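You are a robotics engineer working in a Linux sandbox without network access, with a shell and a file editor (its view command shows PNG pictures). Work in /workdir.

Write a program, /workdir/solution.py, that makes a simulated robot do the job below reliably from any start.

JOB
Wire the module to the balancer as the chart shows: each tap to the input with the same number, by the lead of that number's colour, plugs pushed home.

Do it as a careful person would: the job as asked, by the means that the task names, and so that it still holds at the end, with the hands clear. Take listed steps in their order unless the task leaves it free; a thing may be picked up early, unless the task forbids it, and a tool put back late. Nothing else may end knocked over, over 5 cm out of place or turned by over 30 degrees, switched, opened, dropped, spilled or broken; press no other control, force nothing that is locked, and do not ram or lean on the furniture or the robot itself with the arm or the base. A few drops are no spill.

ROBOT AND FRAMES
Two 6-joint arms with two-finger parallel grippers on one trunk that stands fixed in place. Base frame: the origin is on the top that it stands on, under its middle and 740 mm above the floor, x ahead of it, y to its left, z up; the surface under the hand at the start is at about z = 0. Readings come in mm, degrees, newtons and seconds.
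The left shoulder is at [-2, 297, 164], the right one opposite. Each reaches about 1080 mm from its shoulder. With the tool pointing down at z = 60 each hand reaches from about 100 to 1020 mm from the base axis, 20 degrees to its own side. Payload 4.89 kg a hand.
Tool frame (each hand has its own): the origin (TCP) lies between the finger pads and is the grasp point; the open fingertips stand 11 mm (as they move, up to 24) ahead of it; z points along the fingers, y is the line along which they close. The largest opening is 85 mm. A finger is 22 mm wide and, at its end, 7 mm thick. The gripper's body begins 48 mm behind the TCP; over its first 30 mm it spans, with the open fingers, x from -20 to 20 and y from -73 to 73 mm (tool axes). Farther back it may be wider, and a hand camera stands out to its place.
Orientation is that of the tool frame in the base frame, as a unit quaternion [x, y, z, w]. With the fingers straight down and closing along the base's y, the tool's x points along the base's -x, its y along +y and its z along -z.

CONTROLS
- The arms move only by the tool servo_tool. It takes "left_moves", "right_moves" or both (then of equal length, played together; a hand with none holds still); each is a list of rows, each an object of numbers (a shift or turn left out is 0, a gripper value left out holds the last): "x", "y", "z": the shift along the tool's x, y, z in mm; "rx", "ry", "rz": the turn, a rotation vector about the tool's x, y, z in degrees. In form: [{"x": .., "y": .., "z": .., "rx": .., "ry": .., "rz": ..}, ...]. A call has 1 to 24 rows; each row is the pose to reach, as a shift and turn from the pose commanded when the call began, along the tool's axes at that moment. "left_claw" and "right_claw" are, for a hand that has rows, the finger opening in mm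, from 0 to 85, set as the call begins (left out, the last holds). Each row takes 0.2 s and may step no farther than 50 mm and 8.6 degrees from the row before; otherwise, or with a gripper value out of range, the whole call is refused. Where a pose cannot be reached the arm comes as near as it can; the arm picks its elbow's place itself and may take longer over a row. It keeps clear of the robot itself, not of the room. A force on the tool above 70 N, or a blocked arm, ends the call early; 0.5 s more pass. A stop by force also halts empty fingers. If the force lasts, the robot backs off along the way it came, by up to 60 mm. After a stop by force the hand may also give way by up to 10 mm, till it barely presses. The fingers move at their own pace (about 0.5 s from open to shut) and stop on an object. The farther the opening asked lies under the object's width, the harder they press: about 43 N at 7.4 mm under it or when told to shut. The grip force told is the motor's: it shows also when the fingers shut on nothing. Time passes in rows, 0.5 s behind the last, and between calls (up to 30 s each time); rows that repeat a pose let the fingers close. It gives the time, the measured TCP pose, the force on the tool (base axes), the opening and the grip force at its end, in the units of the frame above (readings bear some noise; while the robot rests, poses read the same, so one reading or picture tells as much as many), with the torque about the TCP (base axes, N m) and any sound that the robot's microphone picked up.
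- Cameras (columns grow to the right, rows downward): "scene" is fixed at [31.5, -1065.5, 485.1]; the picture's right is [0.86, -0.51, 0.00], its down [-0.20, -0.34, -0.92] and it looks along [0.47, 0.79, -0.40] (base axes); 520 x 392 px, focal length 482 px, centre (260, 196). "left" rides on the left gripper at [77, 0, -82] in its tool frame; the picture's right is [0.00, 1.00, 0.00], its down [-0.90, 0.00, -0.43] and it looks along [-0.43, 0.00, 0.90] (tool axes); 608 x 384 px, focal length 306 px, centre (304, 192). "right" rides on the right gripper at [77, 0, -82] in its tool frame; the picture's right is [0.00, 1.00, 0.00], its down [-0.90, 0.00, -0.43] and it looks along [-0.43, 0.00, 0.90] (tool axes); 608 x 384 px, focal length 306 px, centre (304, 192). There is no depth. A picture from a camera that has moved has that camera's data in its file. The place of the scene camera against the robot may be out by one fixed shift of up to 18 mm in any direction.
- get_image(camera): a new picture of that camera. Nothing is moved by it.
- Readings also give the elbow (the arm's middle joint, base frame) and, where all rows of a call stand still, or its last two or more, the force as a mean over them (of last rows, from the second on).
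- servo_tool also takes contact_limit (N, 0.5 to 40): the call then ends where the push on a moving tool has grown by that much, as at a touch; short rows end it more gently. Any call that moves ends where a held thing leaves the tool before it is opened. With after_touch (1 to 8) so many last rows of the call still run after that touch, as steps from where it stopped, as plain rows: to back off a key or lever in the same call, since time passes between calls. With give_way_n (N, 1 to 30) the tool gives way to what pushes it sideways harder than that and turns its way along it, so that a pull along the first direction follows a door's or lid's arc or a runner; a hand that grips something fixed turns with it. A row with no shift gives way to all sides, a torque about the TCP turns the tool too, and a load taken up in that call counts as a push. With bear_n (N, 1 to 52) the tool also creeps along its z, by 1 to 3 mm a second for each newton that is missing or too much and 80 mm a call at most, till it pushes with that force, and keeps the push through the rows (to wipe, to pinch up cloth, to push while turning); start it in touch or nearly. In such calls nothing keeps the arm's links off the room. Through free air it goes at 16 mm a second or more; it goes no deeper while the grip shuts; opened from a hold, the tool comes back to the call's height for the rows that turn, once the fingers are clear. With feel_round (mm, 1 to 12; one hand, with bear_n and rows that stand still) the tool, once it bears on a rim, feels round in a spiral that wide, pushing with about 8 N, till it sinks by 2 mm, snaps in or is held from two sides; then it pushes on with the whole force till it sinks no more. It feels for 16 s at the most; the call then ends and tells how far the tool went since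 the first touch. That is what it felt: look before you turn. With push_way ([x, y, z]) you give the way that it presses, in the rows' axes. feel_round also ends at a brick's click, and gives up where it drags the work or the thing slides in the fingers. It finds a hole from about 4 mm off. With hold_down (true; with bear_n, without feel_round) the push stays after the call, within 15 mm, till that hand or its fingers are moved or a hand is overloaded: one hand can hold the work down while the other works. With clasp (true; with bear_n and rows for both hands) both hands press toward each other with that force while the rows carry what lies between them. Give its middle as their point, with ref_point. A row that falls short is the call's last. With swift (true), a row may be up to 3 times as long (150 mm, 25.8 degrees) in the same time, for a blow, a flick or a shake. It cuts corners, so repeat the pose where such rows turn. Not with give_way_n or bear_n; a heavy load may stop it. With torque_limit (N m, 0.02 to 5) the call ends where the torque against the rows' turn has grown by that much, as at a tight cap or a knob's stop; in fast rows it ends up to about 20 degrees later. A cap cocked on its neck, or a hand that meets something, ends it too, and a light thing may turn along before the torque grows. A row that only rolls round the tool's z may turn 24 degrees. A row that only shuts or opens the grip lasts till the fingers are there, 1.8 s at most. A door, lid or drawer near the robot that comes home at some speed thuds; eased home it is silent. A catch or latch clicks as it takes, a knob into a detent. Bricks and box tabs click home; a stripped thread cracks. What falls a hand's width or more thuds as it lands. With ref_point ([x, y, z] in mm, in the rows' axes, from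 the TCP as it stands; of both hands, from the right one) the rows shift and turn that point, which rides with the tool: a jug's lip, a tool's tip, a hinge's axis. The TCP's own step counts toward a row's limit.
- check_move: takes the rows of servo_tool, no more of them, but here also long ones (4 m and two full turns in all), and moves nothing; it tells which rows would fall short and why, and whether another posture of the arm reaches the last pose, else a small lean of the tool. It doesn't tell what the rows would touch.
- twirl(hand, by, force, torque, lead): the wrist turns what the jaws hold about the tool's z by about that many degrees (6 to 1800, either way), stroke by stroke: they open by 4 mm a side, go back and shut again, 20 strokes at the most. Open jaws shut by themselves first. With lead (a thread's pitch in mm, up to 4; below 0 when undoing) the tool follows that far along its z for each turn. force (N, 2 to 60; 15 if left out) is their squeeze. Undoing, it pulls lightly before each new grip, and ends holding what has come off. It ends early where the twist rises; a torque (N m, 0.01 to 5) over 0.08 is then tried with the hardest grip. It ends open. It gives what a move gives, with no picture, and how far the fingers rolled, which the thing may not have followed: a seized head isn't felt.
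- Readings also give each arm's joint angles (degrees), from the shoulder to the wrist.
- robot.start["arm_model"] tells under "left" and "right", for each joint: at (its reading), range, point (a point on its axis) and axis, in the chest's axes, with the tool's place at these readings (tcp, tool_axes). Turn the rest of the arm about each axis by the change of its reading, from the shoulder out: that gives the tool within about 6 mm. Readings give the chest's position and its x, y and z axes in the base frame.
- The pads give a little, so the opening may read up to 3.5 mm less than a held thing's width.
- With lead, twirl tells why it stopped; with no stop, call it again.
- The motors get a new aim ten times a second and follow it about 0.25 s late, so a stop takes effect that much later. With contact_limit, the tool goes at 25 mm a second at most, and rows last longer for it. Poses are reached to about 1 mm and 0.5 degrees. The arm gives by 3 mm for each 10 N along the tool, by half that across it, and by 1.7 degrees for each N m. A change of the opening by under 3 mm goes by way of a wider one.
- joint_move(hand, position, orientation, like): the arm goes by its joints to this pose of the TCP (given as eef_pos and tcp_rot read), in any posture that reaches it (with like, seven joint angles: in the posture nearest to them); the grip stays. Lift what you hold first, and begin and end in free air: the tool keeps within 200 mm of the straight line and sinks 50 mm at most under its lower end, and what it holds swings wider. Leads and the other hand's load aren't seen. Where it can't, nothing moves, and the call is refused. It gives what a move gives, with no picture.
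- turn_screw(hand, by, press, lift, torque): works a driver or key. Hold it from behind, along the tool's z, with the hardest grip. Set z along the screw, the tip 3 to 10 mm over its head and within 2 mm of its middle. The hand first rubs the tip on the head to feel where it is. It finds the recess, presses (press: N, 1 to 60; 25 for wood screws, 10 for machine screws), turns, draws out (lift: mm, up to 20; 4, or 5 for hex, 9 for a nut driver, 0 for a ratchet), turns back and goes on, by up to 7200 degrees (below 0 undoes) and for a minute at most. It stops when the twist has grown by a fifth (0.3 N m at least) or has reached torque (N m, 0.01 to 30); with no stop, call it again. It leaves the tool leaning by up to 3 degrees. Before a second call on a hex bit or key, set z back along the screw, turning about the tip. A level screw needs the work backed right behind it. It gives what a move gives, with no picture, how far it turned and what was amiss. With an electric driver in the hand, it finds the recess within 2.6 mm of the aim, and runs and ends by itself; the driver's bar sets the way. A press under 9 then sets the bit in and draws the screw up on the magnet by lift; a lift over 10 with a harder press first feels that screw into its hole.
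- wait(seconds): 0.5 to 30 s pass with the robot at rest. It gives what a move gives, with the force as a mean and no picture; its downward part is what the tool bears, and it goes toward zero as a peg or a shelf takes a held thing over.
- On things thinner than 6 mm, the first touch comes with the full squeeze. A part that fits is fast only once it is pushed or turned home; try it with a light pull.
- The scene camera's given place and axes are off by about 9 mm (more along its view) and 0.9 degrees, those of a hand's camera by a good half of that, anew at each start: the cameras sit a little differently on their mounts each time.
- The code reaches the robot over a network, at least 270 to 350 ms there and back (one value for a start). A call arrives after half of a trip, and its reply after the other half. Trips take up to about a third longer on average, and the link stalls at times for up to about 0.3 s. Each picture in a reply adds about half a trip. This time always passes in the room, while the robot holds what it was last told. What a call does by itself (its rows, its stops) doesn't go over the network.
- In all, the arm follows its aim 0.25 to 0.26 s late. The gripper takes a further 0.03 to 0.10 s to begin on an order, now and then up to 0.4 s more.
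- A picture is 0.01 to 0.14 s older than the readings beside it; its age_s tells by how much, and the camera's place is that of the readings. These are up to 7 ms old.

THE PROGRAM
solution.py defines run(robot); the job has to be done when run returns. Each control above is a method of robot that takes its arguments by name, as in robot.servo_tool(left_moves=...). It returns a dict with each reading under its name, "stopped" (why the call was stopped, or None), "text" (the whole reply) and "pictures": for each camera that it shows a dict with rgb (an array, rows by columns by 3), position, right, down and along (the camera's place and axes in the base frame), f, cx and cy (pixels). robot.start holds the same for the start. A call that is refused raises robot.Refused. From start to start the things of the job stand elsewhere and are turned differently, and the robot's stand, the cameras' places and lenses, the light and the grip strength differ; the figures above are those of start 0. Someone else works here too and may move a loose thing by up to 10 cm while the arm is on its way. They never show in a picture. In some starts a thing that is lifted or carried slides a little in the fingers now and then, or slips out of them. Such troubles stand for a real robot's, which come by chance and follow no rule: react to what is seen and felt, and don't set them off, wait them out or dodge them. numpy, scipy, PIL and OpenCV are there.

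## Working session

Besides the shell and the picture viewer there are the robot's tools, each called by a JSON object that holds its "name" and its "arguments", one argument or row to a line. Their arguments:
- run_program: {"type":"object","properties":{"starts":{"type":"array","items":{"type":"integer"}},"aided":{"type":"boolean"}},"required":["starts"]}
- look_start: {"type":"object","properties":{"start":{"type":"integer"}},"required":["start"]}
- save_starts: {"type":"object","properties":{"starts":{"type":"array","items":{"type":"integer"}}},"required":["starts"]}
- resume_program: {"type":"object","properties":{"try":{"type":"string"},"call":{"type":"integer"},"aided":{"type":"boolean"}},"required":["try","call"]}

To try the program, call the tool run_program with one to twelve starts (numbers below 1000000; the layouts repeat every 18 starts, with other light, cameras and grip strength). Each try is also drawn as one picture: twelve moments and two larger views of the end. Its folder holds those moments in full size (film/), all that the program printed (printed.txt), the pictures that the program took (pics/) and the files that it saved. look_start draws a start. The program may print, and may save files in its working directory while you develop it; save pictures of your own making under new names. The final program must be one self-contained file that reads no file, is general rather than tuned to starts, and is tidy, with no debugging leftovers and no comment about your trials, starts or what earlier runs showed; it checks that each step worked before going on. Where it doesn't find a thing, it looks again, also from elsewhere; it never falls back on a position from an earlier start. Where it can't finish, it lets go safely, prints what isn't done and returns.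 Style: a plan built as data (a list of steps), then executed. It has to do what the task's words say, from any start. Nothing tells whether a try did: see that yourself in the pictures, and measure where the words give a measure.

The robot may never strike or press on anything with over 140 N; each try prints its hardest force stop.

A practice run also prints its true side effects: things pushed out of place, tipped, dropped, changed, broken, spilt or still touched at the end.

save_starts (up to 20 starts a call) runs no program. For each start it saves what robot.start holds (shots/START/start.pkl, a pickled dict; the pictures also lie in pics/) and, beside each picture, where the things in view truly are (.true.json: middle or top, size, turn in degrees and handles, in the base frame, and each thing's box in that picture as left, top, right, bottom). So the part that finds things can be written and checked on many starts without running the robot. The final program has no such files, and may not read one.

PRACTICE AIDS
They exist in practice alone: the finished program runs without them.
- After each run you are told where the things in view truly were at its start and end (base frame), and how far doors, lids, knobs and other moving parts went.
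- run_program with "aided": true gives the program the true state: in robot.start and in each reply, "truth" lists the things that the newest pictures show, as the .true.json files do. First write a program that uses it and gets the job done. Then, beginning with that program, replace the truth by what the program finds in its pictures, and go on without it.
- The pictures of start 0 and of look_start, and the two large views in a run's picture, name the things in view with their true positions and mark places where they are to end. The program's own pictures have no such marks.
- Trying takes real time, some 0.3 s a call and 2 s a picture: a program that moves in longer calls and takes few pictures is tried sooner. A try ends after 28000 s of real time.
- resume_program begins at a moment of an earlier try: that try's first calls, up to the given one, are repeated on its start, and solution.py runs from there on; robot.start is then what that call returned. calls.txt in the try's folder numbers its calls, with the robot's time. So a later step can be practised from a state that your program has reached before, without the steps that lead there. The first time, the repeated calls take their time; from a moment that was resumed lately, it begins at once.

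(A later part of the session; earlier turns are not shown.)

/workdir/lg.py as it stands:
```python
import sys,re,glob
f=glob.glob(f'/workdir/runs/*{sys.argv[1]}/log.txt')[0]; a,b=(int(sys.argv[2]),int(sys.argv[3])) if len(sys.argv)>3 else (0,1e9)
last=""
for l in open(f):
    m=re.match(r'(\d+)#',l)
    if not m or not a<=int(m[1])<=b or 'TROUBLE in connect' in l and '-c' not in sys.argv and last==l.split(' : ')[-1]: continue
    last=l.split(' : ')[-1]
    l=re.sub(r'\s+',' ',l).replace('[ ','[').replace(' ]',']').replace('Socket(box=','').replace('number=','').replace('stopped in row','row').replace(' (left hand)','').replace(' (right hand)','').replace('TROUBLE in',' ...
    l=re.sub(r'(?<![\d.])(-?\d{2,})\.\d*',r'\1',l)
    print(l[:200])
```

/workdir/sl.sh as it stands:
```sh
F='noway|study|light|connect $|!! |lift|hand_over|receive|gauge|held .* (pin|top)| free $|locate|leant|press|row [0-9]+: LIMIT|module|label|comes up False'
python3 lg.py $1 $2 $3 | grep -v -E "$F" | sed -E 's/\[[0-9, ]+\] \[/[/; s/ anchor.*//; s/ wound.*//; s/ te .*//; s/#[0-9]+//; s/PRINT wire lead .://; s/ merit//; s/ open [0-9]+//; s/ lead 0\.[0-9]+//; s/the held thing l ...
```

```bash
cd /workdir && sh sl.sh 035_start74 0 4400 | cut -c1-130 | grep -v "clear =====\|study\|choice\| lift\|gauge\|receive\|  held\|hand_over$\| connect \| insert " | head -260
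```

```text
66 fit black [236 93 40] q 0.76 pin z -1.0 boot z 0.05 root 8.82 
94 fit red [299 31 6.8] q 0.91 pin z -0.0 boot z 0.01 root 6.77 
94 seize pin left -0.9 slant 12
108 put_down [155 4.2 3.] 
142 fit red [423 -48 6.4] q 0.84 pin z -0.01 boot z -0.12 root 76 
150 seize lead right -6.18 slant 0.0
174 put_down [423 208 3.] 
236 fit white [222 -537 7.9] q 0.81 pin z -0.06 boot z 0.11 root 33 
275 fit green [327 -294 8.3] q 0.89 pin z 0.02 boot z -0.21 root 126 
295 seize lead right -6.8 slant 0.0
315 put_down [359 -587 3.] 
370 fit yellow [228 -471 10] q 0.73 pin z 0.13 boot z 0.11 root -6.62 
370 free yellow tug 0 
370 seize length left 13 slant 7.68
399 work_free [-11 5.5 2.7] [0. 0. 1.] 0 True 50 F [-6.6 0.2 2.3] 
406 comes up True w 50 
406 put_down [135 -355 3.] 
406 put_down [135 -27 3.] 
466 fit yellow [350 -297 7.7] q 0.63 pin z 0.03 boot z 0.97 root 126 
484 . r [305 -375 110] F [-0.2, 0.2, 0.6] w 85 right hand out of reach, approached as far as the arm can: row 
494 seize pin right -11 slant 12
517 shut right pin 0.0 view 69 
521 PRINT clear lead 5: the fingers shut to 0.0 mm 
544 fit yellow [349 -308 7.6] q 0.61 pin z 0.02 boot z 0.99 root 117 
544 seize pin right -0.08 slant 0.0
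564 put_down [555 -431 3.] 
615 fit yellow [279 -362 10] q 0.62 pin z -0.24 boot z -0.03 root 31 
626 seize lead right -5.0 slant 0.0
644 put_down [343 -559 3.] 
703 fit black [538 85 5.8] q 0.83 pin z 0.03 boot z 0.07 root 38 
710 seize lead left -6.59 slant 0.0
727 put_down [551 184 3.] 
761 fit black [536 169 5.8] q 0.79 pin z 0.0 boot z 0.13 root 49 
761 seize pin right 1.56 slant 0.0
847 pushed 0.3 snap 1 F 0.1 boot 164 winding 42 view 
869 fit black [513 -121 6.3] q 0.29 pin z 0.0 boot z 1.0 root 110 
886 fit black [535 -157 105] q 0.22 pin z 0.18 boot z 0.86 root 190 
901 fit black [300 124 5.7] q 0.52 pin z 0.04 boot z -0.01 root 37 
906 fit black [300 125 5.7] q 0.57 pin z 0.05 boot z -0.03 root 37 
910 seize pin left -7.36 slant 0.0
1002 pushed 0.2 snap 1 F 0.1 boot 55 winding 57 view 
1029 . r [16 139 116] F [-0.2, 0.4, 1.2] w 85 right hand out of reach, approached as far as the arm can: row 8
1032 . r [16 139 115] F [0.5, 0.0, 0.3] w 85 right hand out of reach, approached as far as the arm can: row 1 
1038 . r [30 141 79] F [0.3, 0.3, 1.0] w 85 right hand out of reach, approached as far as the arm can: row 11 
1041 fit brown [108 169 6.1] q 0.74 pin z 0.02 boot z 0.04 root 118 
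1041 seize pin left 0.49 slant 12
1122 . l [109 -89 756] F [0.6, -1.0, 0.6] w 21 left hand out of reach, approached as far as the arm can: row 1
1124 . l [91 -85 752] F [0.9, 0.1, 0.8] w 21 left hand out of reach, approached as far as the arm can: row 1 (
1125 . l [91 -85 752] F [0.8, 0.4, -0.6] w 21 left hand out of reach, approached as far as the arm can: row 1 
1126 . l [77 -101 754] F [-1.3, 0.0, -0.3] w 21 left hand out of reach, approached as far as the arm can: row 
1127 . l [77 -101 754] F [0.0, 0.0, 0.1] w 21 left hand out of reach, approached as far as the arm can: row 1 
1129 . l [77 -101 754] F [0.6, 0.0, -0.9] w 21 left hand out of reach, approached as far as the arm can: row 1
1130 . l [77 -101 754] F [-0.3, -0.2, 0.1] w 21 left hand out of reach, approached as far as the arm can: row 
1154 . r [278 -117 94] F [-0.6, -1.6, 0.7] w 12 the right tool went since the first touch: [1.5, 4.1, -10] row
1162 pushed 0.06 snap 1 F 0.3 boot 55 winding 0 view 
1186 fit brown [357 34 7.8] q 0.42 pin z 0.0 boot z 1.0 root 81 
1190 fit brown [356 34 7.1] q 0.45 pin z 0.03 boot z 1.0 root 81 
1195 fit brown [357 34 7.7] q 0.45 pin z 0.02 boot z 1.0 root 81 
1212 fit brown [285 -86 71] q 0.0 pin z -0.68 boot z -0.6 root 93 
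1229 fit brown [231 45 11] q 0.18 pin z -0.28 boot z 0.96 root 8.58 
1249 fit brown [251 -5.5 48] q 0.32 pin z 0.34 boot z 0.93 root 43 
1276 fit brown [356 34 8.9] q 0.53 pin z -0.01 boot z 0.98 root 80 
1286 seize lead left -6.15 slant 0.0
1305 put_down [387 132 3.] 
1341 fit brown [383 129 7.6] q 0.76 pin z 0.03 boot z 0.12 root 81 
1341 seize pin left 2.79 slant 0.0
1428 pushed 0.5 snap 1 F 2.0 boot 129 winding -48 view 
1459 fit red [398 53 8.2] q 0.81 pin z 0.1 boot z 0.15 root 45 
1459 seize pin left -4.2 slant 39
1475 shut left pin 0.1 view 169 
1481  the fingers shut to 0.1 mm 
1514 fit red [398 53 8.] q 0.9 pin z 0.06 boot z 0.27 root 45 
1525 seize pin left -3.52 slant 0.0
1609 pushed 0.3 snap 1 F 1.9 boot 129 winding 34 view 
1648 fit red [325 -46 6.4] q 0.69 pin z -0.01 boot z -0.09 root 51 
1648 seize pin right -0.99 slant 0.31
1744 pushed 2.8 snap 0 F 6.2 boot 55 winding 57 view 194 
1792 pushed 3.29 snap 0 F 5.2 boot 55 winding 57 view 197 
1835 pushed 1.8 snap 1 F 6.2 boot -19 winding -17 view 200 
1839 . l [277 -151 150] F [0.9, -0.6, -0.3] w 12 heard: pop 
1881 pushed 2.61 snap 1 F 4.7 boot -124 winding -122 view 203 
1885 . l [274 -153 151] F [0.0, 0.6, -0.2] w 12 heard: pop 
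1929 pushed 3.19 snap 0 F 3.9 boot 55 winding 57 view 206 
1934 put_down [335 68 3.] 
1957 make_room balancer, 2) 
1957 seated_plug balancer, 1) 
1973 seize top right 5.06 slant 0.0
1992 . r [277 -122 118] F [-0.7, -0.2, -0.6] w 12 heard: pop 
1992 put_down [335 72 3.] 
2041 fit red [310 49 10] q 0.76 pin z 0.25 boot z 0.14 root 45 
2047 seize lead left -5.75 slant 0.0
2066 put_down [407 100 3.] 
2105 fit red [409 82 9.8] q 0.89 pin z 0.28 boot z 0.03 root 43 
2105 seize pin left -2.34 slant 38
2202 pushed 2.4 snap 1 F 7.2 boot 55 winding 57 view 228 
2208 . r [276 -154 151] F [-0.4, -1.0, -0.2] w 13 heard: pop 
2246 pushed 3.2 snap 0 F 5.8 boot 55 winding 57 view 231 
2286 pushed 2.4 snap 1 F 6.7 boot -19 winding -17 view 234 
2292 . r [274 -153 149] F [0.7, -1.4, -0.7] w 12 heard: pop 
2343 . r [275 -153 89] F [0.0, 0.2, 3.0] w 12 the right tool went since the first touch: [-0.4, 1.6, -14] row 
2345 pushed 3.0 snap 1 F 6.2 boot 124 winding 127 view 237 
2349 . r [275 -154 151] F [1.0, -0.5, -0.8] w 12 heard: pop 
2369 . l [218 -37 201] F [0.9, 0.5, -0.6] w 85 left hand out of reach, approached as far as the arm can: row 3
2395 pushed 3.18 snap 0 F 5.1 boot -124 winding -122 view 240 
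2399 put_down [531 -27 3.] 
2429 make_room balancer, 2) 
2457 fit orange [232 42 6.6] q 0.7 pin z 0.04 boot z -0.06 root 24 
2463 seize lead left -6.67 slant 0.0
2482 put_down [339 164 3.] 
2535 fit orange [325 125 7.8] q 0.78 pin z 0.03 boot z -0.31 root 62 
2535 seize pin left 2.95 slant 0.0
2625 pushed 0.0 snap 1 F 2.1 boot 129 winding 46 view 
2646 fit orange [479 59 40] q 0.7 pin z -1.0 boot z 0.0 root 8.54 
2646 seize top left 4.13 slant 2.95
2717 . l [274 -183 91] F [0.7, -1.2, -0.4] w 12 the left tool went since the first touch: [-0.7, 0.9, -13] row
2720 pushed 0.4 snap 1 F 0.6 boot 55 winding 58 view 
2741 fit white [222 -538 6.8] q 0.83 pin z 0.02 boot z 0.15 root 31 
2741 seize pin right -2.08 slant 19
2782 shut left top 15 view 274 
2815 . r [845 -312 514] F [-0.6, 0.2, 0.0] w 85 right hand out of reach, approached as far as the arm can: row
2833 . l [458 -315 145] F [-2.5, 3.3, 20] w 13 heard: snap 
2833 pushed 0.2 snap 1 F 20 boot -120 winding -50 view 
2854 fit white [519 -501 8.] q 0.8 pin z -0.02 boot z 1.0 root 25 
2854 seize pin right 2.69 slant 0.0
2945 . l [274 -307 88] F [-4.8, 5.1, 22] w 12 heard: snap 
2945 pushed -0.0 snap 1 F 22 boot -54 winding -53 view 
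2968 fit blue [506 -618 6.2] q 0.87 pin z 0.02 boot z 0.05 root 56 
2968 seize pin right 2.61 slant 0.0
3067 pushed 0.4 snap 1 F 1.0 boot -124 winding -30 view 
3090 fit blue [245 -580 6.5] q 0.89 pin z 0.03 boot z 0.09 root 27 
3090 seize pin right 3.55 slant 0.0
3177 pushed -0.19 snap 1 F 1.7 boot -120 winding 60 view 
3209 fit green [345 -299 6.4] q 0.86 pin z -0.01 boot z -0.1 root 120 
3223 seize lead right -7.68 slant 0.0
3243 put_down [387 -471 3.] 
3290 fit green [390 -430 10] q 0.87 pin z 0.2 boot z -0.21 root 87 
3299 seize lead right -6.9 slant 0.0
3316 put_down [391 -531 3.] 
3350 fit green [407 -501 6.4] q 0.84 pin z 0.01 boot z 0.18 root 49 
3357 seize pin right -6.14 slant 12
3430 . l [454 -252 133] F [-4.5, 6.3, 16] w 12 heard: snap 
3430 pushed -0.1 snap 1 F 16 boot -120 winding -24 view 
3455 fit green [397 -291 10] q 0.83 pin z -0.27 boot z -0.11 root 110 
3474 seize body right -9.16 slant 30
3495  the fingers met something on the way in 
3532 fit green [397 -291 10] q 0.78 pin z -0.27 boot z -0.12 root 110 
3551 seize body right -9.59 slant 30
3579 put_down [555 -439 3.] 
3635 fit green [521 -416 15] q 0.86 pin z -0.44 boot z 0.65 root 2.83 
3642 fit green [521 -416 16] q 0.85 pin z -0.44 boot z 0.63 root 2.7 
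3653 seize lead right -7.7 slant 0.0
3676 put_down [611 -459 3.] 
3719 fit green [555 -420 8.9] q 0.92 pin z 0.04 boot z 0.87 root 42 
3732 seize pin right -9.53 slant 29
3820 pushed 0.19 snap 1 F 1.4 boot -54 winding -53 view 
3842 fit yellow [316 -503 5.6] q 0.74 pin z -0.04 boot z 0.02 root 34 
3846 . r [278 -590 118] F [-0.2, -0.4, 0.1] w 85 right hand out of reach, approached as far as the arm can: ro
3846 fit yellow [316 -504 6.1] q 0.72 pin z 0.01 boot z -0.1 root 35 
3846 seize pin right 3.5 slant 0.0
3935 . l [451 -222 132] F [-3.4, 1.2, 21] w 13 heard: snap 
3935 pushed -0.2 snap 1 F 21 boot -120 winding -56 view 
3967 fit yellow [522 -383 8.6] q 0.69 pin z 0.01 boot z 0.97 root 32 
3967 seize pin right 1.83 slant 12
4071 pushed -0.37 snap 1 F 1.6 boot -54 winding -53 view 
4109 fit brown [431 70 7.2] q 0.77 pin z 0.02 boot z 1.0 root 32 
4109 seize pin left 2.51 slant 0.0
4209 pushed 2.39 snap 0 F -4.5 boot 55 winding 58 view 401 
4226 . l [18 -127 286] F [1.1, -0.1, -0.2] w 84 left hand out of reach, approached as far as the arm can: row 
4256 pushed 0.69 snap 1 F 0.3 boot 54 winding 57 view 
4283 fit red [508 -14 15] q 0.69 pin z 1.0 boot z 0.01 root 29 
4301 PRINT dev time limit 
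4301 cpu 384 MB 276 
```

```bash
cd /workdir && cat cw.py vv.py && python3 cw.py 4 120 74:275,-153,55:193,194,196,197,199,200,202,203,227,228,236,237
```

```text
"""cw.py COLS MM run:x,y,z:n,n,n ...  crops round a point"""
import sys
from dv import *
ims=[];lab=[]
for a in sys.argv[3:]:
    name,p,ns=a.split(':'); name=name if '_' in name else open('cur').read().strip()+'_start'+name
    r=Run(name); p=np.array([float(x) for x in p.split(',')])
    for n in ns.split(','):
        v=r.view(int(n),False); ims.append(crop(v,v.rgb,p,float(sys.argv[2]),260)[0]); lab.append(f"{name} v{n}")
sheet(ims,'v/a.png',int(sys.argv[1]),1,lab)
import sys; sys.path.insert(0,'/workdir')
from dv import *
ims=[];lab=[]
for a in sys.argv[3:]:
    s,ns=a.split(':'); r=Run(s if '_' in s else open('/workdir/cur').read().strip()+'_start'+s)
    for n in ns.split(','): ims.append(r.view(int(n),False).rgb); lab.append(s+' v'+n)
sheet(ims,'/workdir/v/a.png',int(sys.argv[1]),float(sys.argv[2]),lab)
```

View /workdir/v/a.png

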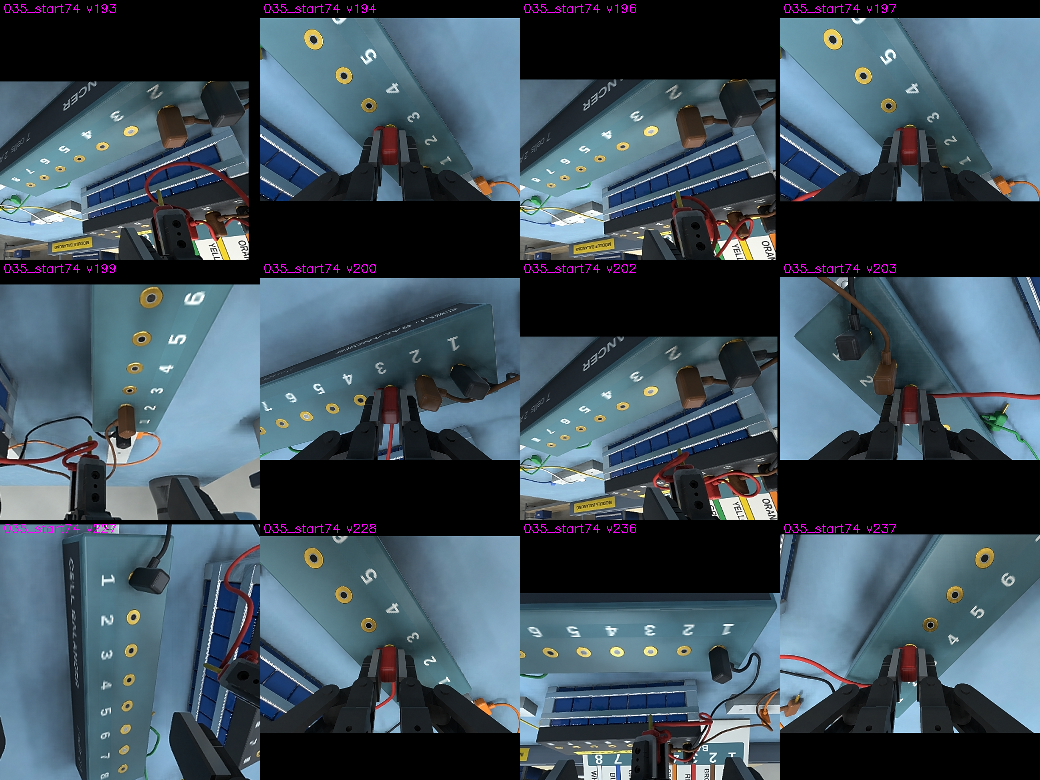

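```bash
cd /workdir && python3 cw.py 4 70 74:310,-153,125:193,196,199,202,205,227,230,233,236,239 && cp v/a.png v/b.png && python3 vv.py 3 0.6 74:186,187,188,189,190,191,221,222,223
```

```text
(no output)
```

View /workdir/v/b.png

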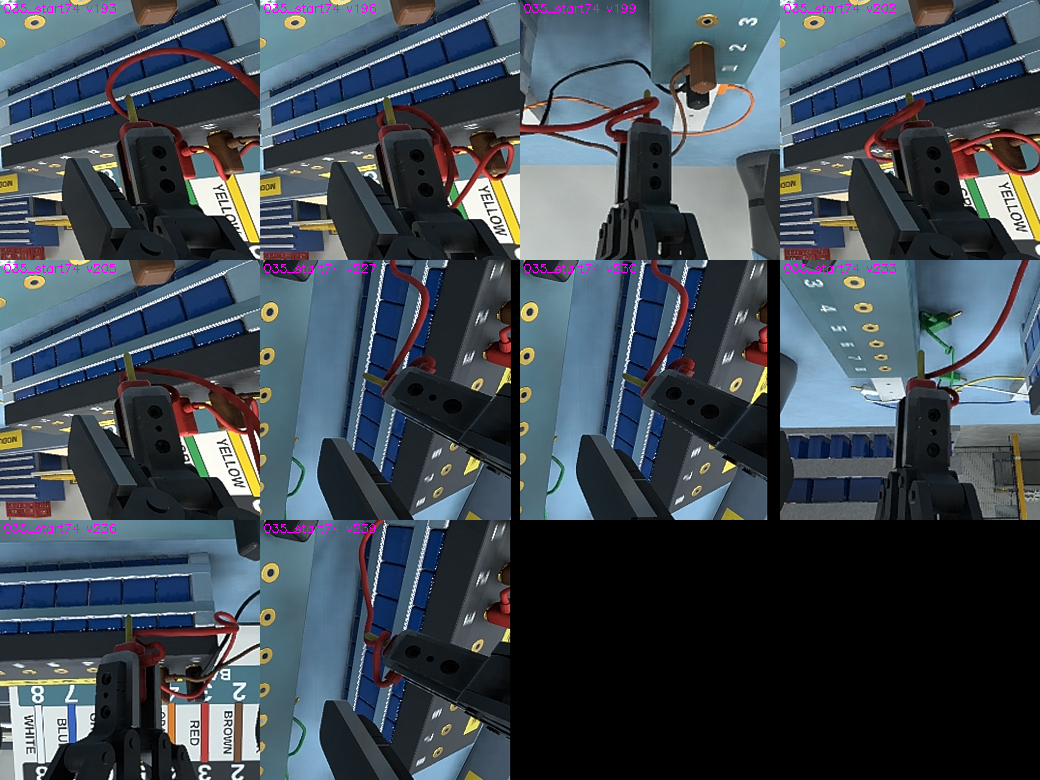

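View /workdir/v/a.png

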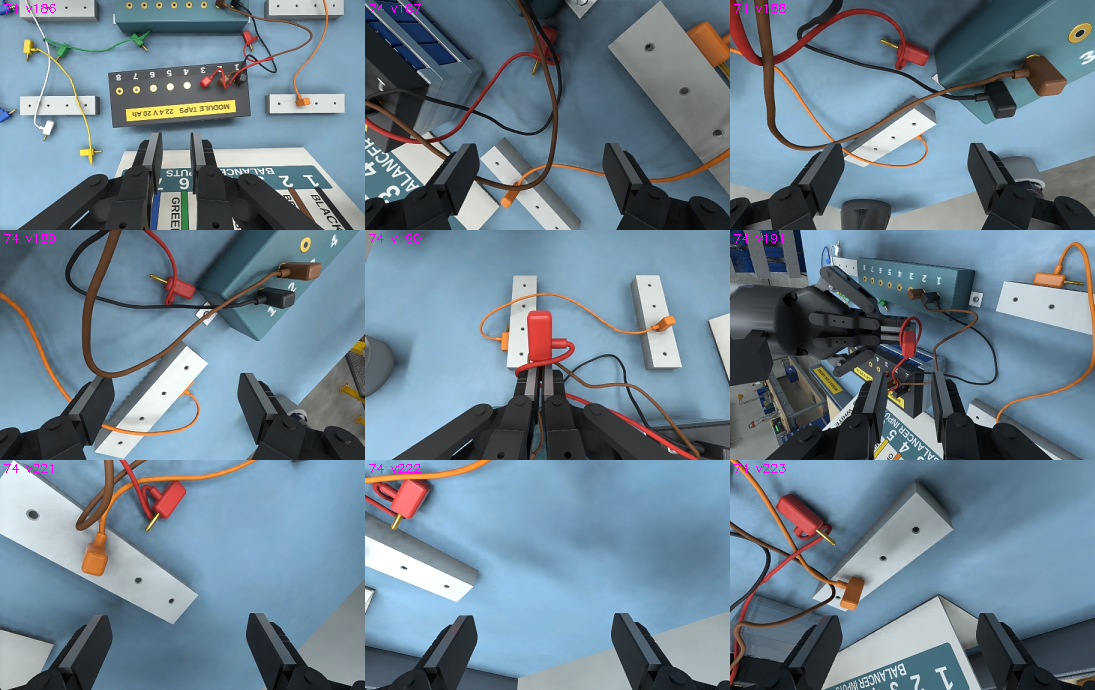

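```bash
cd /workdir && sh sl.sh 035_start77 0 4400 | cut -c1-120 | grep -v "clear =====\|study\|choice\| lift\|gauge\|receive\|  held\|hand_over$\| connect \| insert \|out of reach" | head -230
```

```text
80 fit red [257 288 6.6] q 0.87 pin z 0.02 boot z 0.2 root 45 
80 seize pin left 3.61 slant 0.0
96 put_down [352 513 3.] 
132 fit red [353 255 7.1] q 0.87 pin z -0.01 boot z 0.03 root 35 
132 seize pin left 3.23 slant 0.0
144 put_down [348 321 3.] 
206 fit white [176 -263 11] q 0.65 pin z 0.1 boot z 0.14 root -3.8 
206 free white tug 0 
206 seize length left 10 slant 24
225 work_free [-13 -44 5.5] [0. 0. 1.] 0 True 50 F [-1.1 1.8 1.3] 
232 . l [184 -277 66] F [1.0, -0.6, 0.0] w 40 heard: thud row 8: SLIP 
254 fit white [177 -262 12] q 0.69 pin z 0.38 boot z 0.21 root -3.16 
254 free white tug 1 
254 seize ends right -10 slant 25
274 work_free [-15 -43 8.6] [0.9 -0. 0.4] 0 True 32 F [-2.4 -1.3 6.9] 
305 fit white [176 -261 12] q 0.6 pin z 0.37 boot z 0.1 root -3.04 
317 fit white [176 -261 12] q 0.65 pin z 0.37 boot z 0.11 root -3.0 
317 free white tug 2 
317 seize length right -3.38 slant 21
363 fit white [176 -261 12] q 0.6 pin z 0.36 boot z 0.1 root -2.91 
375 fit white [176 -261 12] q 0.66 pin z 0.37 boot z 0.11 root -2.96 
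375 free white tug 3 
375 seize length left -5.11 slant 21
397 work_free [-16 -43 5.9] [0. 0. 1.] 0 True 50 F [0.4 3.4 2.] 
404 . l [200 -276 67] F [-0.4, -0.5, -0.3] w 40 heard: thud row 7: SLIP 
430 fit white [176 -262 12] q 0.84 pin z 0.4 boot z 0.24 root -2.56 
430 free white tug 4 
430 seize ends right -11 slant 23
456 work_free [-16 -42 11] [0.9 -0. 0.4] 0 True 31 F [-4.6 -1.9 6.4] 
487 fit white [177 -262 12] q 0.59 pin z 0.39 boot z 0.12 root -3.36 
487 free white tug 5 
487 seize ends right -10 slant 25
505 PRINT clear lead 8: the fingers met something on the way in 
525 fit white [176 -262 12] q 0.69 pin z 0.4 boot z -0.89 root 11 
525 free white tug 6 
525 seize ends right -10 slant 23
546 PRINT clear lead 8: the fingers met something on the way in 
568 fit white [176 -261 12] q 0.55 pin z 0.39 boot z 0.11 root -2.75 
568 free white tug 7 
568 seize ends right -12 slant 25
583 PRINT clear lead 8: the fingers met something on the way in 
603 fit white [176 -262 12] q 0.7 pin z 0.4 boot z 0.12 root -2.83 
620 fit white [176 -261 12] q 0.68 pin z 0.39 boot z 0.13 root -2.9 
620 free white tug 8 
620 seize ends right -12 slant 25
641 PRINT clear lead 8: the fingers met something on the way in 
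662 fit white [176 -262 12] q 0.68 pin z 0.39 boot z 0.12 root -3.06 
665 fit white [176 -262 12] q 0.72 pin z 0.39 boot z 0.11 root -2.98 
669 fit white [177 -262 12] q 0.71 pin z 0.4 boot z 0.19 root -3.17 
669 free white tug 9 
669 seize ends right -10 slant 23
694 PRINT clear lead 8: the fingers met something on the way in 
712 fit blue [485 -261 6.6] q 0.87 pin z -0.0 boot z -0.1 root 54 
728 fit blue [485 -262 5.9] q 0.87 pin z 0.03 boot z 0.05 root 54 
764 fit green [171 -161 6.] q 0.87 pin z 0.03 boot z 0.08 root 29 
796 fit green [171 -161 6.] q 0.86 pin z 0.03 boot z 0.09 root 29 
824 fit black [429 350 39] q 0.75 pin z -1.0 boot z -0.03 root 6.55 
824 seize top left -3.54 slant 30
881 . l [217 147 86] F [-1.0, 0.5, 1.2] w 12 the left tool went since the first touch: [-0.1, -0.6, -6.4] hear
883 pushed 0.12 snap 1 F 0.5 boot 54 winding -38 view 
910 fit black [209 350 39] q 0.85 pin z -1.0 boot z 0.02 root 7.7 
910 seize top left 3.11 slant 15
974 . l [414 138 131] F [-4.9, 2.4, 16] w 12 heard: snap 
974 pushed -0.26 snap 1 F 16 boot 179 winding 4 view 
995 fit brown [209 391 39] q 0.64 pin z -1.0 boot z 0.05 root 8.31 
995 seize top left -0.31 slant 29
1011 . l [216 387 94] F [0.5, -0.2, -0.1] w 0.1 row 4: SLIP 
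1011  the plug slipped in the left hand 
1011 give_up 
1027 fit brown [498 359 6.1] q 0.81 pin z 0.02 boot z -0.05 root 58 
1027 seize pin left 2.79 slant 0.0
1046 . l [483 389 173] F [0.4, 0.6, -0.2] w 0.0 row 4: SLIP 
1046  the left hand was stopped on its way 
1046 give_up 
1070 fit brown [210 392 39] q 0.68 pin z -1.0 boot z 0.06 root 9.02 
1080 seize body left -7.13 slant 30
1098 put_down [340 397 3.] 
1144 fit brown [519 358 6.2] q 0.79 pin z 0.03 boot z 0.04 root 86 
1144 seize pin left 2.67 slant 0.0
1228 pushed 0.01 snap 1 F 1.1 boot 124 winding 19 view 
1249 fit brown [317 390 6.9] q 0.71 pin z 0.03 boot z -0.17 root 78 
1249 seize pin left 3.49 slant 0.0
1338 pushed 0.01 snap 1 F 2.1 boot 54 winding 60 view 
1359 fit red [319 339 8.1] q 0.89 pin z 0.03 boot z 0.48 root 86 
1367 seize lead left -4.46 slant 0.0
1386 put_down [340 397 3.] 
1421 fit red [339 395 8.4] q 0.92 pin z 0.02 boot z 0.27 root 72 
1421 seize pin left 3.42 slant 0.0
1511 pushed 0.1 snap 1 F 0.6 boot 124 winding -16 view 
1556 fit red [268 210 10] q 0.8 pin z 0.25 boot z 0.13 root 70 
1577 seize pin left -6.32 slant 24
1601 shut left pin 0.0 view 177 
1605  the fingers shut to 0.0 mm 
1643 fit red [268 213 9.6] q 0.66 pin z 0.24 boot z 0.01 root 67 
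1654 fit red [268 213 9.6] q 0.67 pin z 0.23 boot z 0.19 root 67 
1674 seize pin left -8.75 slant 0.0
1706 put_down [504 349 3.] 
1710 . l [332 229 189] F [-0.1, -0.4, -0.1] w 0.0 row 3: SLIP 
1710  the left hand was stopped on its way 
1710 give_up 
1746 fit red [301 201 6.5] q 0.69 pin z -0.01 boot z -0.02 root 81 
1766 seize pin left -8.9 slant 0.0
1793 put_down [504 349 3.] 
1795  the left hand was stopped on its way 
1795 give_up 
1844 fit red [309 199 7.9] q 0.67 pin z -0.01 boot z -0.19 root 89 
1868 seize lead left -11 slant 0.0
1892 put_down [504 349 3.] 
1938 fit red [519 338 6.1] q 0.88 pin z 0.0 boot z -0.05 root 74 
1938 seize pin left -4.87 slant 12
1954  the fingers met something on the way in 
1976 fit red [518 338 6.2] q 0.88 pin z 0.01 boot z -0.1 root 73 
1989 seize body left -7.01 slant 5.8
2002 put_down [560 325 3.] 
2034 fit red [548 320 6.3] q 0.84 pin z 0.02 boot z 0.04 root 95 
2042 seize pin left -4.94 slant 0.0
2058  the fingers met something on the way in 
2079 fit red [548 320 5.9] q 0.85 pin z 0.02 boot z 0.09 root 95 
2088 seize pin left -3.24 slant 0.0
2109  the fingers met something on the way in 
2132 fit red [548 320 6.4] q 0.85 pin z 0.04 boot z 0.0 root 95 
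2144 seize body left -6.41 slant 0.26
2160 put_down [484 221 3.] 
2204 fit red [513 249 6.1] q 0.85 pin z 0.0 boot z -0.06 root 59 
2213 seize pin left -6.62 slant 12
2318 pushed 0.3 snap 1 F 0.9 boot 54 winding 60 view 
2359 fit orange [208 308 40] q 0.73 pin z -1.0 boot z 0.03 root 8.83 
2359 seize top left 3.09 slant 14
2433 . l [417 49 134] F [0.7, -0.7, 0.8] w 12 the left tool went since the first touch: [1.6, 0.3, -17] heard:
2435 pushed -1.47 snap 1 F 0.6 boot 124 winding 51 view 
2464 fit orange [473 273 6.4] q 0.79 pin z -0.0 boot z 0.08 root 36 
2464 seize pin left 2.84 slant 0.0
2561 pushed 0.1 snap 1 F 0.9 boot 54 winding 61 view 
2581 fit blue [230 -382 6.] q 0.89 pin z 0.03 boot z 0.07 root 48 
2588 seize lead right -7.62 slant 0.0
2600  the fingers met something on the way in 
2617 fit blue [485 -261 6.2] q 0.85 pin z 0.03 boot z 0.05 root 54 
2617 seize pin right 2.72 slant 0.0
2698 pushed -0.0 snap 1 F 0.9 boot -125 winding -6 view 
2718 fit blue [319 -284 7.5] q 0.86 pin z 0.0 boot z -0.15 root 79 
2728 seize lead right -12 slant 0.0
2747 put_down [504 -282 3.] 
2783 fit blue [528 -264 7.4] q 0.86 pin z -0.0 boot z 1.0 root 70 
2783 seize pin right -0.07 slant 12
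2885 . l [224 -27 84] F [0.7, 0.0, 0.0] w 12 the left tool went since the first touch: [0.9, 1.5, -17] heard: 
2886 pushed 0.09 snap 1 F 1.6 boot -40 winding -34 view 
2909 fit green [428 -167 39] q 0.82 pin z -1.0 boot z 0.05 root 8.71 
2909 seize top left 3.54 slant 3.48
2965 pushed -0.4 snap 1 F 0.6 boot -125 winding 24 view 
2993 fit green [170 -152 7.2] q 0.88 pin z 0.05 boot z 0.34 root 15 
2993 seize pin left 2.15 slant 0.0
3033 shut right top 15 view 316 
3080 . r [226 0.9 96] F [-0.1, 0.0, 0.9] w 12 the right tool went since the first touch: [0.5, 0.7, -15] heard
3081 pushed 0.27 snap 1 F 0.8 boot -55 winding -49 view 
3098 fit yellow [429 -209 40] q 0.72 pin z -1.0 boot z 0.02 root 9.22 
3098 seize top left 3.55 slant 1.27
3168 pushed -1.0 snap 1 F -1.6 boot -55 winding 52 view 
3192 fit yellow [144 -197 7.] q 0.76 pin z 0.02 boot z 0.25 root 25 
3192 seize pin left 2.06 slant 0.0
3289 pushed -0.8 snap 1 F 0.2 boot -125 winding 60 view 
3321 fit white [176 -261 12] q 0.74 pin z 0.37 boot z 0.13 root -3.0 
3321 free white tug 10 
3321 seize length right 10 slant 21
3352 work_free [-15 -43 7.6] [0.9 -0. 0.4] 0 False 50 F [-0.7 3.4 2.5] 
3386 fit white [176 -262 12] q 0.76 pin z 0.39 boot z 0.13 root -2.38 
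3386 free white tug 11 
3386 seize length right 9.73 slant 22
3410 work_free [-15 -43 6.9] [0. 0. 1.] 0 True 50 F [0.2 1.5 0.3] 
3417 . r [205 -273 60] F [0.1, 0.2, -0.8] w 39 heard: thud row 6: SLIP 
3456 fit white [176 -261 14] q 0.72 pin z 0.45 boot z -0.16 root -1.83 
3456 free white tug 12 
3456 seize length right 11 slant 26
3483 work_free [-15 -45 4.2] [0.9 -0. 0.4] 0 True 50 F [-3.4 5.3 2.] 
3517 fit white [176 -262 14] q 0.85 pin z 0.47 boot z 0.14 root -2.44 
3517 free white tug 13 
3517 seize ends right 3.56 slant 30
3540 work_free [-15 -43 9.5] [0. 0. 1.] 90 True 32 F [-1.8 2. 2.2] 
3549 . r [177 -263 68] F [-1.2, 0.4, 1.1] w 22 row 4: SLIP 
3579 fit white [176 -262 14] q 0.75 pin z 0.61 boot z 0.01 root -2.93 
3579 free white tug 14 
3579 seize ends right 3.03 slant 37
3610 work_free [-15 -43 8.5] [-0.7 0. 0.7] 0 True 31 F [-2.3 -0.6 7.1] 
3617 . r [173 -254 59] F [0.3, -0.3, -0.7] w 22 row 11: SLIP 
3644 fit white [175 -263 15] q 0.85 pin z 0.62 boot z 0.03 root -2.84 
3644 free white tug 15 
3644 seize ends right 4.15 slant 38
3669 work_free [-16 -42 10] [0.7 -0. 0.7] 0 True 32 F [-0.1 -5. 1.4] 
3678 . r [228 -262 66] F [-1.4, -0.9, -0.1] w 22 row 7: SLIP 
3701 fit white [175 -263 20] q 0.81 pin z 0.75 boot z -0.28 root -2.71 
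3701 free white tug 16 
3701 seize sides left 15 slant 28
3736 work_free [-14 -44 8.7] [0. 0. 1.] 0 True 12 F [-1.3 9. -2.1] 
3744 . l [194 -277 74] F [0.2, 0.1, 0.2] w 3.5 row 11: SLIP 
3782 fit white [174 -269 24] q 0.61 pin z 0.79 boot z -0.59 root -2.85 
3782 free white tug 17 
3782 seize sides right 22 slant 25
3807 work_free [-12 -40 8.2] [0.9 -0. 0.4] 0 True 13 F [-3.1 -0.8 -0.3] 
3818 . r [242 -269 66] F [0.1, 0.4, 0.5] w 3.9 row 16: SLIP 
3833 fit white [206 -275 39] q 0.6 pin z -0.41 boot z 0.81 root 25 
3839 fit white [207 -275 40] q 0.46 pin z -0.47 boot z -0.47 root 4.81 
3842 fit white [206 -275 39] q 0.49 pin z -0.44 boot z -0.79 root -1.05 
3879 fit white [206 -275 40] q 0.45 pin z -0.45 boot z -0.76 root -0.33 
3883 fit white [206 -275 40] q 0.53 pin z -0.44 boot z -0.78 root -0.74 
3888 fit white [206 -275 39] q 0.54 pin z -0.44 boot z -0.78 root -0.88 
3888 free white tug 18 
3888 seize sides left 14 slant 19
3920 work_free [-12 -39 9.4] [0.9 -0. 0.4] 0 False 13 F [-9.8 4.4 8.8] 
3926 . l [247 -286 74] F [0.5, 0.0, 0.7] w 4.9 row 23: SLIP 
3957 fit white [214 -274 39] q 0.59 pin z -0.42 boot z -0.74 root -0.13 
3974 fit white [215 -274 40] q 0.52 pin z -0.45 boot z -0.71 root 0.73 
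3977 fit white [214 -274 40] q 0.49 pin z -0.44 boot z -0.73 root 0.49 
3997 fit white [430 -250 39] q 0.28 pin z -1.0 boot z 0.05 root 8.41 
3997 seize top right 4.66 slant 3.72
4051 pushed 2.5 snap 1 F 4.8 boot -160 winding -23 view 384 
4055 . r [421 -76 194] F [0.2, 0.1, 0.1] w 12 heard: pop 
4084 pushed 3.2 snap 1 F 5.0 boot 179 winding -43 view 387 
4088 . r [418 -79 193] F [0.0, 0.3, 0.5] w 12 heard: pop 
4131 pushed 0.4 snap 1 F 3.4 boot 54 winding -168 view 
4163 fit white [211 -270 42] q 0.55 pin z -0.5 boot z -0.82 root 0.02 
4168 fit white [211 -270 41] q 0.54 pin z -0.47 boot z -0.84 root -0.59 
4168 free white tug 19 
4168 seize sides right 23 slant 15
4201 work_free [-5.2 -38 10] [0. 0. 1.] 0 True 13 F [-1.9 -2. -2.7] 
4240 fit white [196 -283 38] q 0.54 pin z 0.4 boot z -0.9 root 2.67 
4243 fit white [196 -283 39] q 0.57 pin z 0.39 boot z -0.9 root 2.95 
4247 fit white [196 -283 39] q 0.62 pin z 0.38 boot z -0.9 root 3.15 
4247 free white tug 20 
4247 seize sides left 17 slant 12
4290 . l [187 -268 52] F [0.1, 0.1, 0.5] w 4.2 heard: thud 
4290 shut left sides 4.2 view 402 
```

```bash
cd /workdir && sh sl.sh 035_start82 0 4400 | cut -c1-120 | grep -v "clear =====\|study\|choice\| lift\|gauge\|receive\|  held\|hand_over$\| connect \| insert \|out of reach" | head -260
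```

```text
71 fit red [383 120 7.] q 0.9 pin z 0.04 boot z 0.23 root 76 
71 seize pin left 1.43 slant 11
87 put_down [343 218 3.] 
121 fit red [345 210 7.2] q 0.93 pin z 0.02 boot z 0.11 root 79 
142 fit orange [221 198 7.3] q 0.68 pin z 0.03 boot z 0.07 root 23 
187 fit green [397 -239 6.9] q 0.84 pin z -0.01 boot z -0.04 root 44 
187 seize pin right 1.89 slant 0.0
204 put_down [339 -321 3.] 
250 fit black [481 251 39] q 0.78 pin z -1.0 boot z -0.0 root 6.97 
250 seize top right 3.3 slant 1.19
309 pushed 0.11 snap 1 F 0.6 boot 55 winding -53 view 
335 fit black [203 238 5.4] q 0.73 pin z 0.06 boot z 0.21 root 41 
341 fit black [203 238 5.7] q 0.69 pin z 0.04 boot z 0.16 root 41 
348 fit black [203 238 5.7] q 0.67 pin z 0.03 boot z 0.0 root 41 
348 seize body left -9.12 slant 30
366 put_down [159 158 3.] 
410 fit black [194 151 6.1] q 0.67 pin z 0.08 boot z 0.1 root 58 
425 seize pin right 2.07 slant 0.0
440 . r [165 163 84] F [0.1, -1.3, 1.1] w 0.3 row 1: SLIP 
440  the right hand was stopped on its way 
440 give_up 
468 fit black [192 160 6.4] q 0.71 pin z 0.08 boot z 0.08 root 62 
473 fit black [192 160 6.2] q 0.73 pin z 0.08 boot z 0.09 root 62 
482 seize pin right -4.58 slant 25
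498 shut right pin 0.0 view 81 
502  the fingers shut to 0.0 mm 
531 fit black [194 164 6.5] q 0.73 pin z 0.07 boot z 0.05 root 61 
531 seize pin left 2.12 slant 11
553  the fingers met something on the way in 
578 fit black [194 164 6.4] q 0.71 pin z 0.07 boot z 0.06 root 61 
590  its plug cannot be taken where it lies 
590 seated_plug balancer, 0) 
606 seize top left 4.85 slant 0.0
626 . l [275 58 119] F [0.4, 0.5, -0.3] w 12 heard: pop 
626 tow [194 164 6.4] 
702 pushed 0.0 snap 1 F 1.1 boot 55 winding -72 view 
721 fit black [426 220 18] q 0.79 pin z 0.47 boot z 0.31 root 21 
721 seize pin left -1.59 slant 47
806 pushed 0.29 snap 1 F 0.6 boot 112 winding -66 view 
823 fit brown [480 293 39] q 0.64 pin z -1.0 boot z 0.04 root 8.33 
823 seize top right 3.02 slant 3.19
891 pushed 0.2 snap 1 F 1.2 boot 55 winding -53 view 
912 fit brown [310 328 5.8] q 0.69 pin z 0.01 boot z -0.03 root 26 
916 fit brown [310 328 5.8] q 0.71 pin z 0.02 boot z 0.03 root 26 
919 seize lead left -5.64 slant 0.0
931 put_down [339 274 3.] 
962 fit brown [324 283 6.4] q 0.72 pin z 0.02 boot z 0.05 root 44 
969 seize pin right -8.87 slant 12
1065 pushed -0.1 snap 1 F 1.3 boot 112 winding -66 view 
1092 fit red [296 204 30] q 0.05 pin z 0.89 boot z 0.05 root 14 
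1103 fit red [406 231 6.8] q 0.75 pin z 0.01 boot z 0.16 root 40 
1110 seize pin right -5.28 slant 12
1125 shut right pin 0.0 view 143 
1129  the fingers shut to 0.0 mm 
1154 fit red [392 221 6.9] q 0.86 pin z 0.04 boot z 0.14 root 51 
1164 seize body left -6.99 slant 8.2
1179 put_down [403 298 3.] 
1213 fit red [410 288 10] q 0.86 pin z -0.22 boot z 0.13 root 34 
1213 seize pin left 0.8 slant 0.0
1317 . r [276 -3. 87] F [-1.3, -0.9, 1.3] w 12 the right tool went since the first touch: [-0.6, 0.1, -6.4] he
1319 pushed 0.2 snap 1 F -0.1 boot 55 winding -74 view 
1346 fit red [259 131 7.] q 0.8 pin z 0.05 boot z 1.0 root 14 
1353 seize lead left -4.94 slant 0.0
1374 put_down [159 158 3.] 
1418 fit red [177 177 9.5] q 0.89 pin z 0.02 boot z 0.61 root 66 
1418 seize pin right 2.12 slant 0.0
1510 pushed -0.4 snap 1 F 0.8 boot 112 winding -65 view 
1529 fit orange [481 209 39] q 0.68 pin z -1.0 boot z 0.08 root 9.18 
1529 seize top left 4.34 slant 4.69
1592 pushed 0.2 snap 1 F 1.0 boot 112 winding 2 view 
1620 fit orange [349 209 5.9] q 0.85 pin z 0.02 boot z -0.01 root 50 
1620 seize pin left 3.12 slant 0.0
1636 . l [331 230 84] F [0.4, -0.2, 0.0] w 0.1 row 2: SLIP 
1636  the left hand was stopped on its way 
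1636 give_up 
1664 fit orange [354 213 6.] q 0.84 pin z 0.02 boot z 0.0 root 55 
1664 seize pin left 0.33 slant 12
1750 pushed 0.0 snap 1 F 1.1 boot 54 winding 56 view 
1770 fit white [480 -351 39] q 0.36 pin z -1.0 boot z 0.02 root 8.19 
1773 fit white [480 -350 40] q 0.37 pin z -1.0 boot z 0.04 root 9.15 
1773 seize top left 2.9 slant 2.08
1840 pushed 0.5 snap 1 F 1.8 boot -55 winding 55 view 
1866 fit white [226 -357 6.6] q 0.84 pin z 0.02 boot z -0.1 root 31 
1875 seize lead left -7.6 slant 0.0
1894 put_down [167 -345 3.] 
1943 fit white [159 -347 6.2] q 0.72 pin z 0.03 boot z 0.02 root 66 
1956 seize lead left -10 slant 0.0
1972 put_down [139 -289 3.] 
2025 fit white [147 -286 6.2] q 0.68 pin z 0.02 boot z 0.08 root 106 
2050 seize pin left -5.03 slant 12
2142 pushed 0.4 snap 1 F 2.4 boot -137 winding 41 view 
2160 fit blue [200 -432 6.5] q 0.94 pin z 0.01 boot z -0.01 root 25 
2173 seize lead right -10 slant 0.0
2187  the fingers met something on the way in 
2201 fit blue [535 -395 10] q 0.9 pin z -0.26 boot z -0.1 root 27 
2207 seize body right -6.72 slant 5.93
2219 put_down [559 -449 3.] 
2245 fit blue [561 -453 14] q 0.93 pin z -0.41 boot z -0.44 root 59 
2252 seize lead right -6.84 slant 0.0
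2264 put_down [603 -493 3.] 
2293 fit blue [592 -510 6.] q 0.86 pin z 0.03 boot z -0.09 root 118 
2301 seize pin right -8.95 slant 12
2381 pushed -0.11 snap 1 F 0.8 boot -137 winding -26 view 
2405 fit blue [324 -396 6.9] q 0.84 pin z 0.03 boot z 1.0 root 44 
2412 seize lead right -4.24 slant 0.0
2424 put_down [403 -389 3.] 
2451 fit blue [404 -391 7.4] q 0.87 pin z 0.01 boot z 1.0 root 49 
2457 seize lead right -4.88 slant 0.0
2468 put_down [555 -349 3.] 
2498 fit blue [554 -356 7.1] q 0.86 pin z 0.01 boot z 1.0 root 50 
2505 seize pin right -10 slant 0.0
2591 pushed 0.4 snap 1 F -0.4 boot -55 winding -54 view 
2613 fit green [336 -315 6.4] q 0.8 pin z 0.02 boot z -0.06 root 41 
2613 seize pin right 3.37 slant 0.0
2654 shut left top 15 view 296 
2663 shut left top 15 view 297 
2722 pushed 0.2 snap 1 F 0.7 boot -55 winding 65 view 
2757 fit green [211 -202 10] q 0.85 pin z -0.21 boot z 0.98 root 60 
2757 seize pin left 0.19 slant 0.0
2799 shut right top 15 view 309 
2817  the plug slipped in the right hand 
2817 give_up 
3067 fit green [285 -104 64] q 0.12 pin z 0.17 boot z 0.94 root 152 
3095 fit green [284 -110 68] q 0.04 pin z 0.52 boot z -0.85 root 153 
3127 fit green [367 -247 6.7] q 0.84 pin z 0.06 boot z 0.16 root 76 
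3148 seize lead right -8.14 slant 0.0
3165 put_down [383 -317 3.] 
3203 fit green [363 -294 6.6] q 0.81 pin z 0.02 boot z -0.03 root 77 
3210 seize lead right -5.57 slant 0.0
3225 put_down [335 -353 3.] 
3234 put_down [335 -353 3.] 
3244  the right hand was stopped on its way 
3261 fit green [297 -329 9.2] q 0.63 pin z 0.15 boot z 0.34 root 26 
3270 seize lead right -7.15 slant 0.0
3289 put_down [539 -221 3.] 
3294 put_down [539 -221 3.] 
3296  the right hand was stopped on its way 
3296 give_up 
3324 fit green [336 -301 6.4] q 0.84 pin z 0.03 boot z 0.13 root 57 
3332 seize pin left -14 slant 11
3421 pushed 2.84 snap 1 F 4.6 boot -137 winding 44 view 353 
3425 . r [425 -100 196] F [0.0, -0.8, -0.7] w 12 heard: pop 
3457 pushed 2.21 snap 1 F 4.8 boot -137 winding 44 view 356 
3462 . r [426 -101 197] F [-0.3, -0.9, -0.7] w 12 heard: pop 
3490 pushed 3.61 snap 0 F 5.3 boot -67 winding 114 view 359 
3523 pushed 3.2 snap 1 F 4.8 boot -137 winding 44 view 362 
3527 . r [426 -101 196] F [-1.1, -0.4, 0.1] w 12 heard: pop 
3561 pushed 2.69 snap 0 F 3.9 boot 2 winding 183 view 365 
3565 put_down [539 -221 3.] 
3607 seize top right 1.92 slant 0.0
3619 . r [421 -129 170] F [-0.2, 0.0, -0.1] w 13 heard: pop 
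3619 put_down [335 -341 3.] 
3664 fit green [471 -233 6.1] q 0.88 pin z 0.06 boot z 0.02 root 26 
3673 seize lead right -10 slant 28
3688 shut right view 379 
3691  the fingers shut to 0.0 mm 
3724 fit green [471 -232 6.6] q 0.85 pin z 0.0 boot z -0.07 root 26 
3724 free green tug 0 
3724 seize length right 18 slant 0.21
3748 work_free [-7.2 76 -3.1] [0. 0. 1.] 0 True 50 F [6.9 -0.9 2.6] 
3759 comes up True w 50 
3759 put_down [403 -377 3.] 
3800 fit green [401 -373 6.2] q 0.72 pin z 0.02 boot z -0.03 root 41 
3800 seize pin right -1.09 slant 12
3838 shut left top 15 view 395 
3846 shut left top 0.0 view 396 
3882 shut left top 15 view 403 
3926 pushed 0.24 snap 1 F 0.8 boot -137 winding 42 view 
3947 fit yellow [480 -309 40] q 0.48 pin z -1.0 boot z 0.04 root 8.61 
3947 seize top left 2.9 slant 4.09
4010 pushed 0.29 snap 1 F 1.0 boot -55 winding 51 view 
4043 fit yellow [206 -272 5.9] q 0.78 pin z 0.04 boot z 0.05 root 21 
4066 seize body left -7.63 slant 2.6
4096 put_down [331 -309 3.] 
4137 fit yellow [313 -332 7.1] q 0.65 pin z 0.01 boot z -0.04 root 20 
4137 seize pin right 3.5 slant 0.0
4229 . l [435 -69 132] F [0.5, -0.1, 1.1] w 12 the left tool went since the first touch: [0.9, -1.6, -17] hear
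4231 pushed 0.31 snap 1 F 1.1 boot -137 winding 43 view 
4260 fit blue [356 -397 6.3] q 0.88 pin z 0.01 boot z 0.08 root 85 
4260 seize pin left -1.46 slant 12
4302 give_up 
4306 PRINT dev time limit 
4306 cpu 396 MB 267 
```

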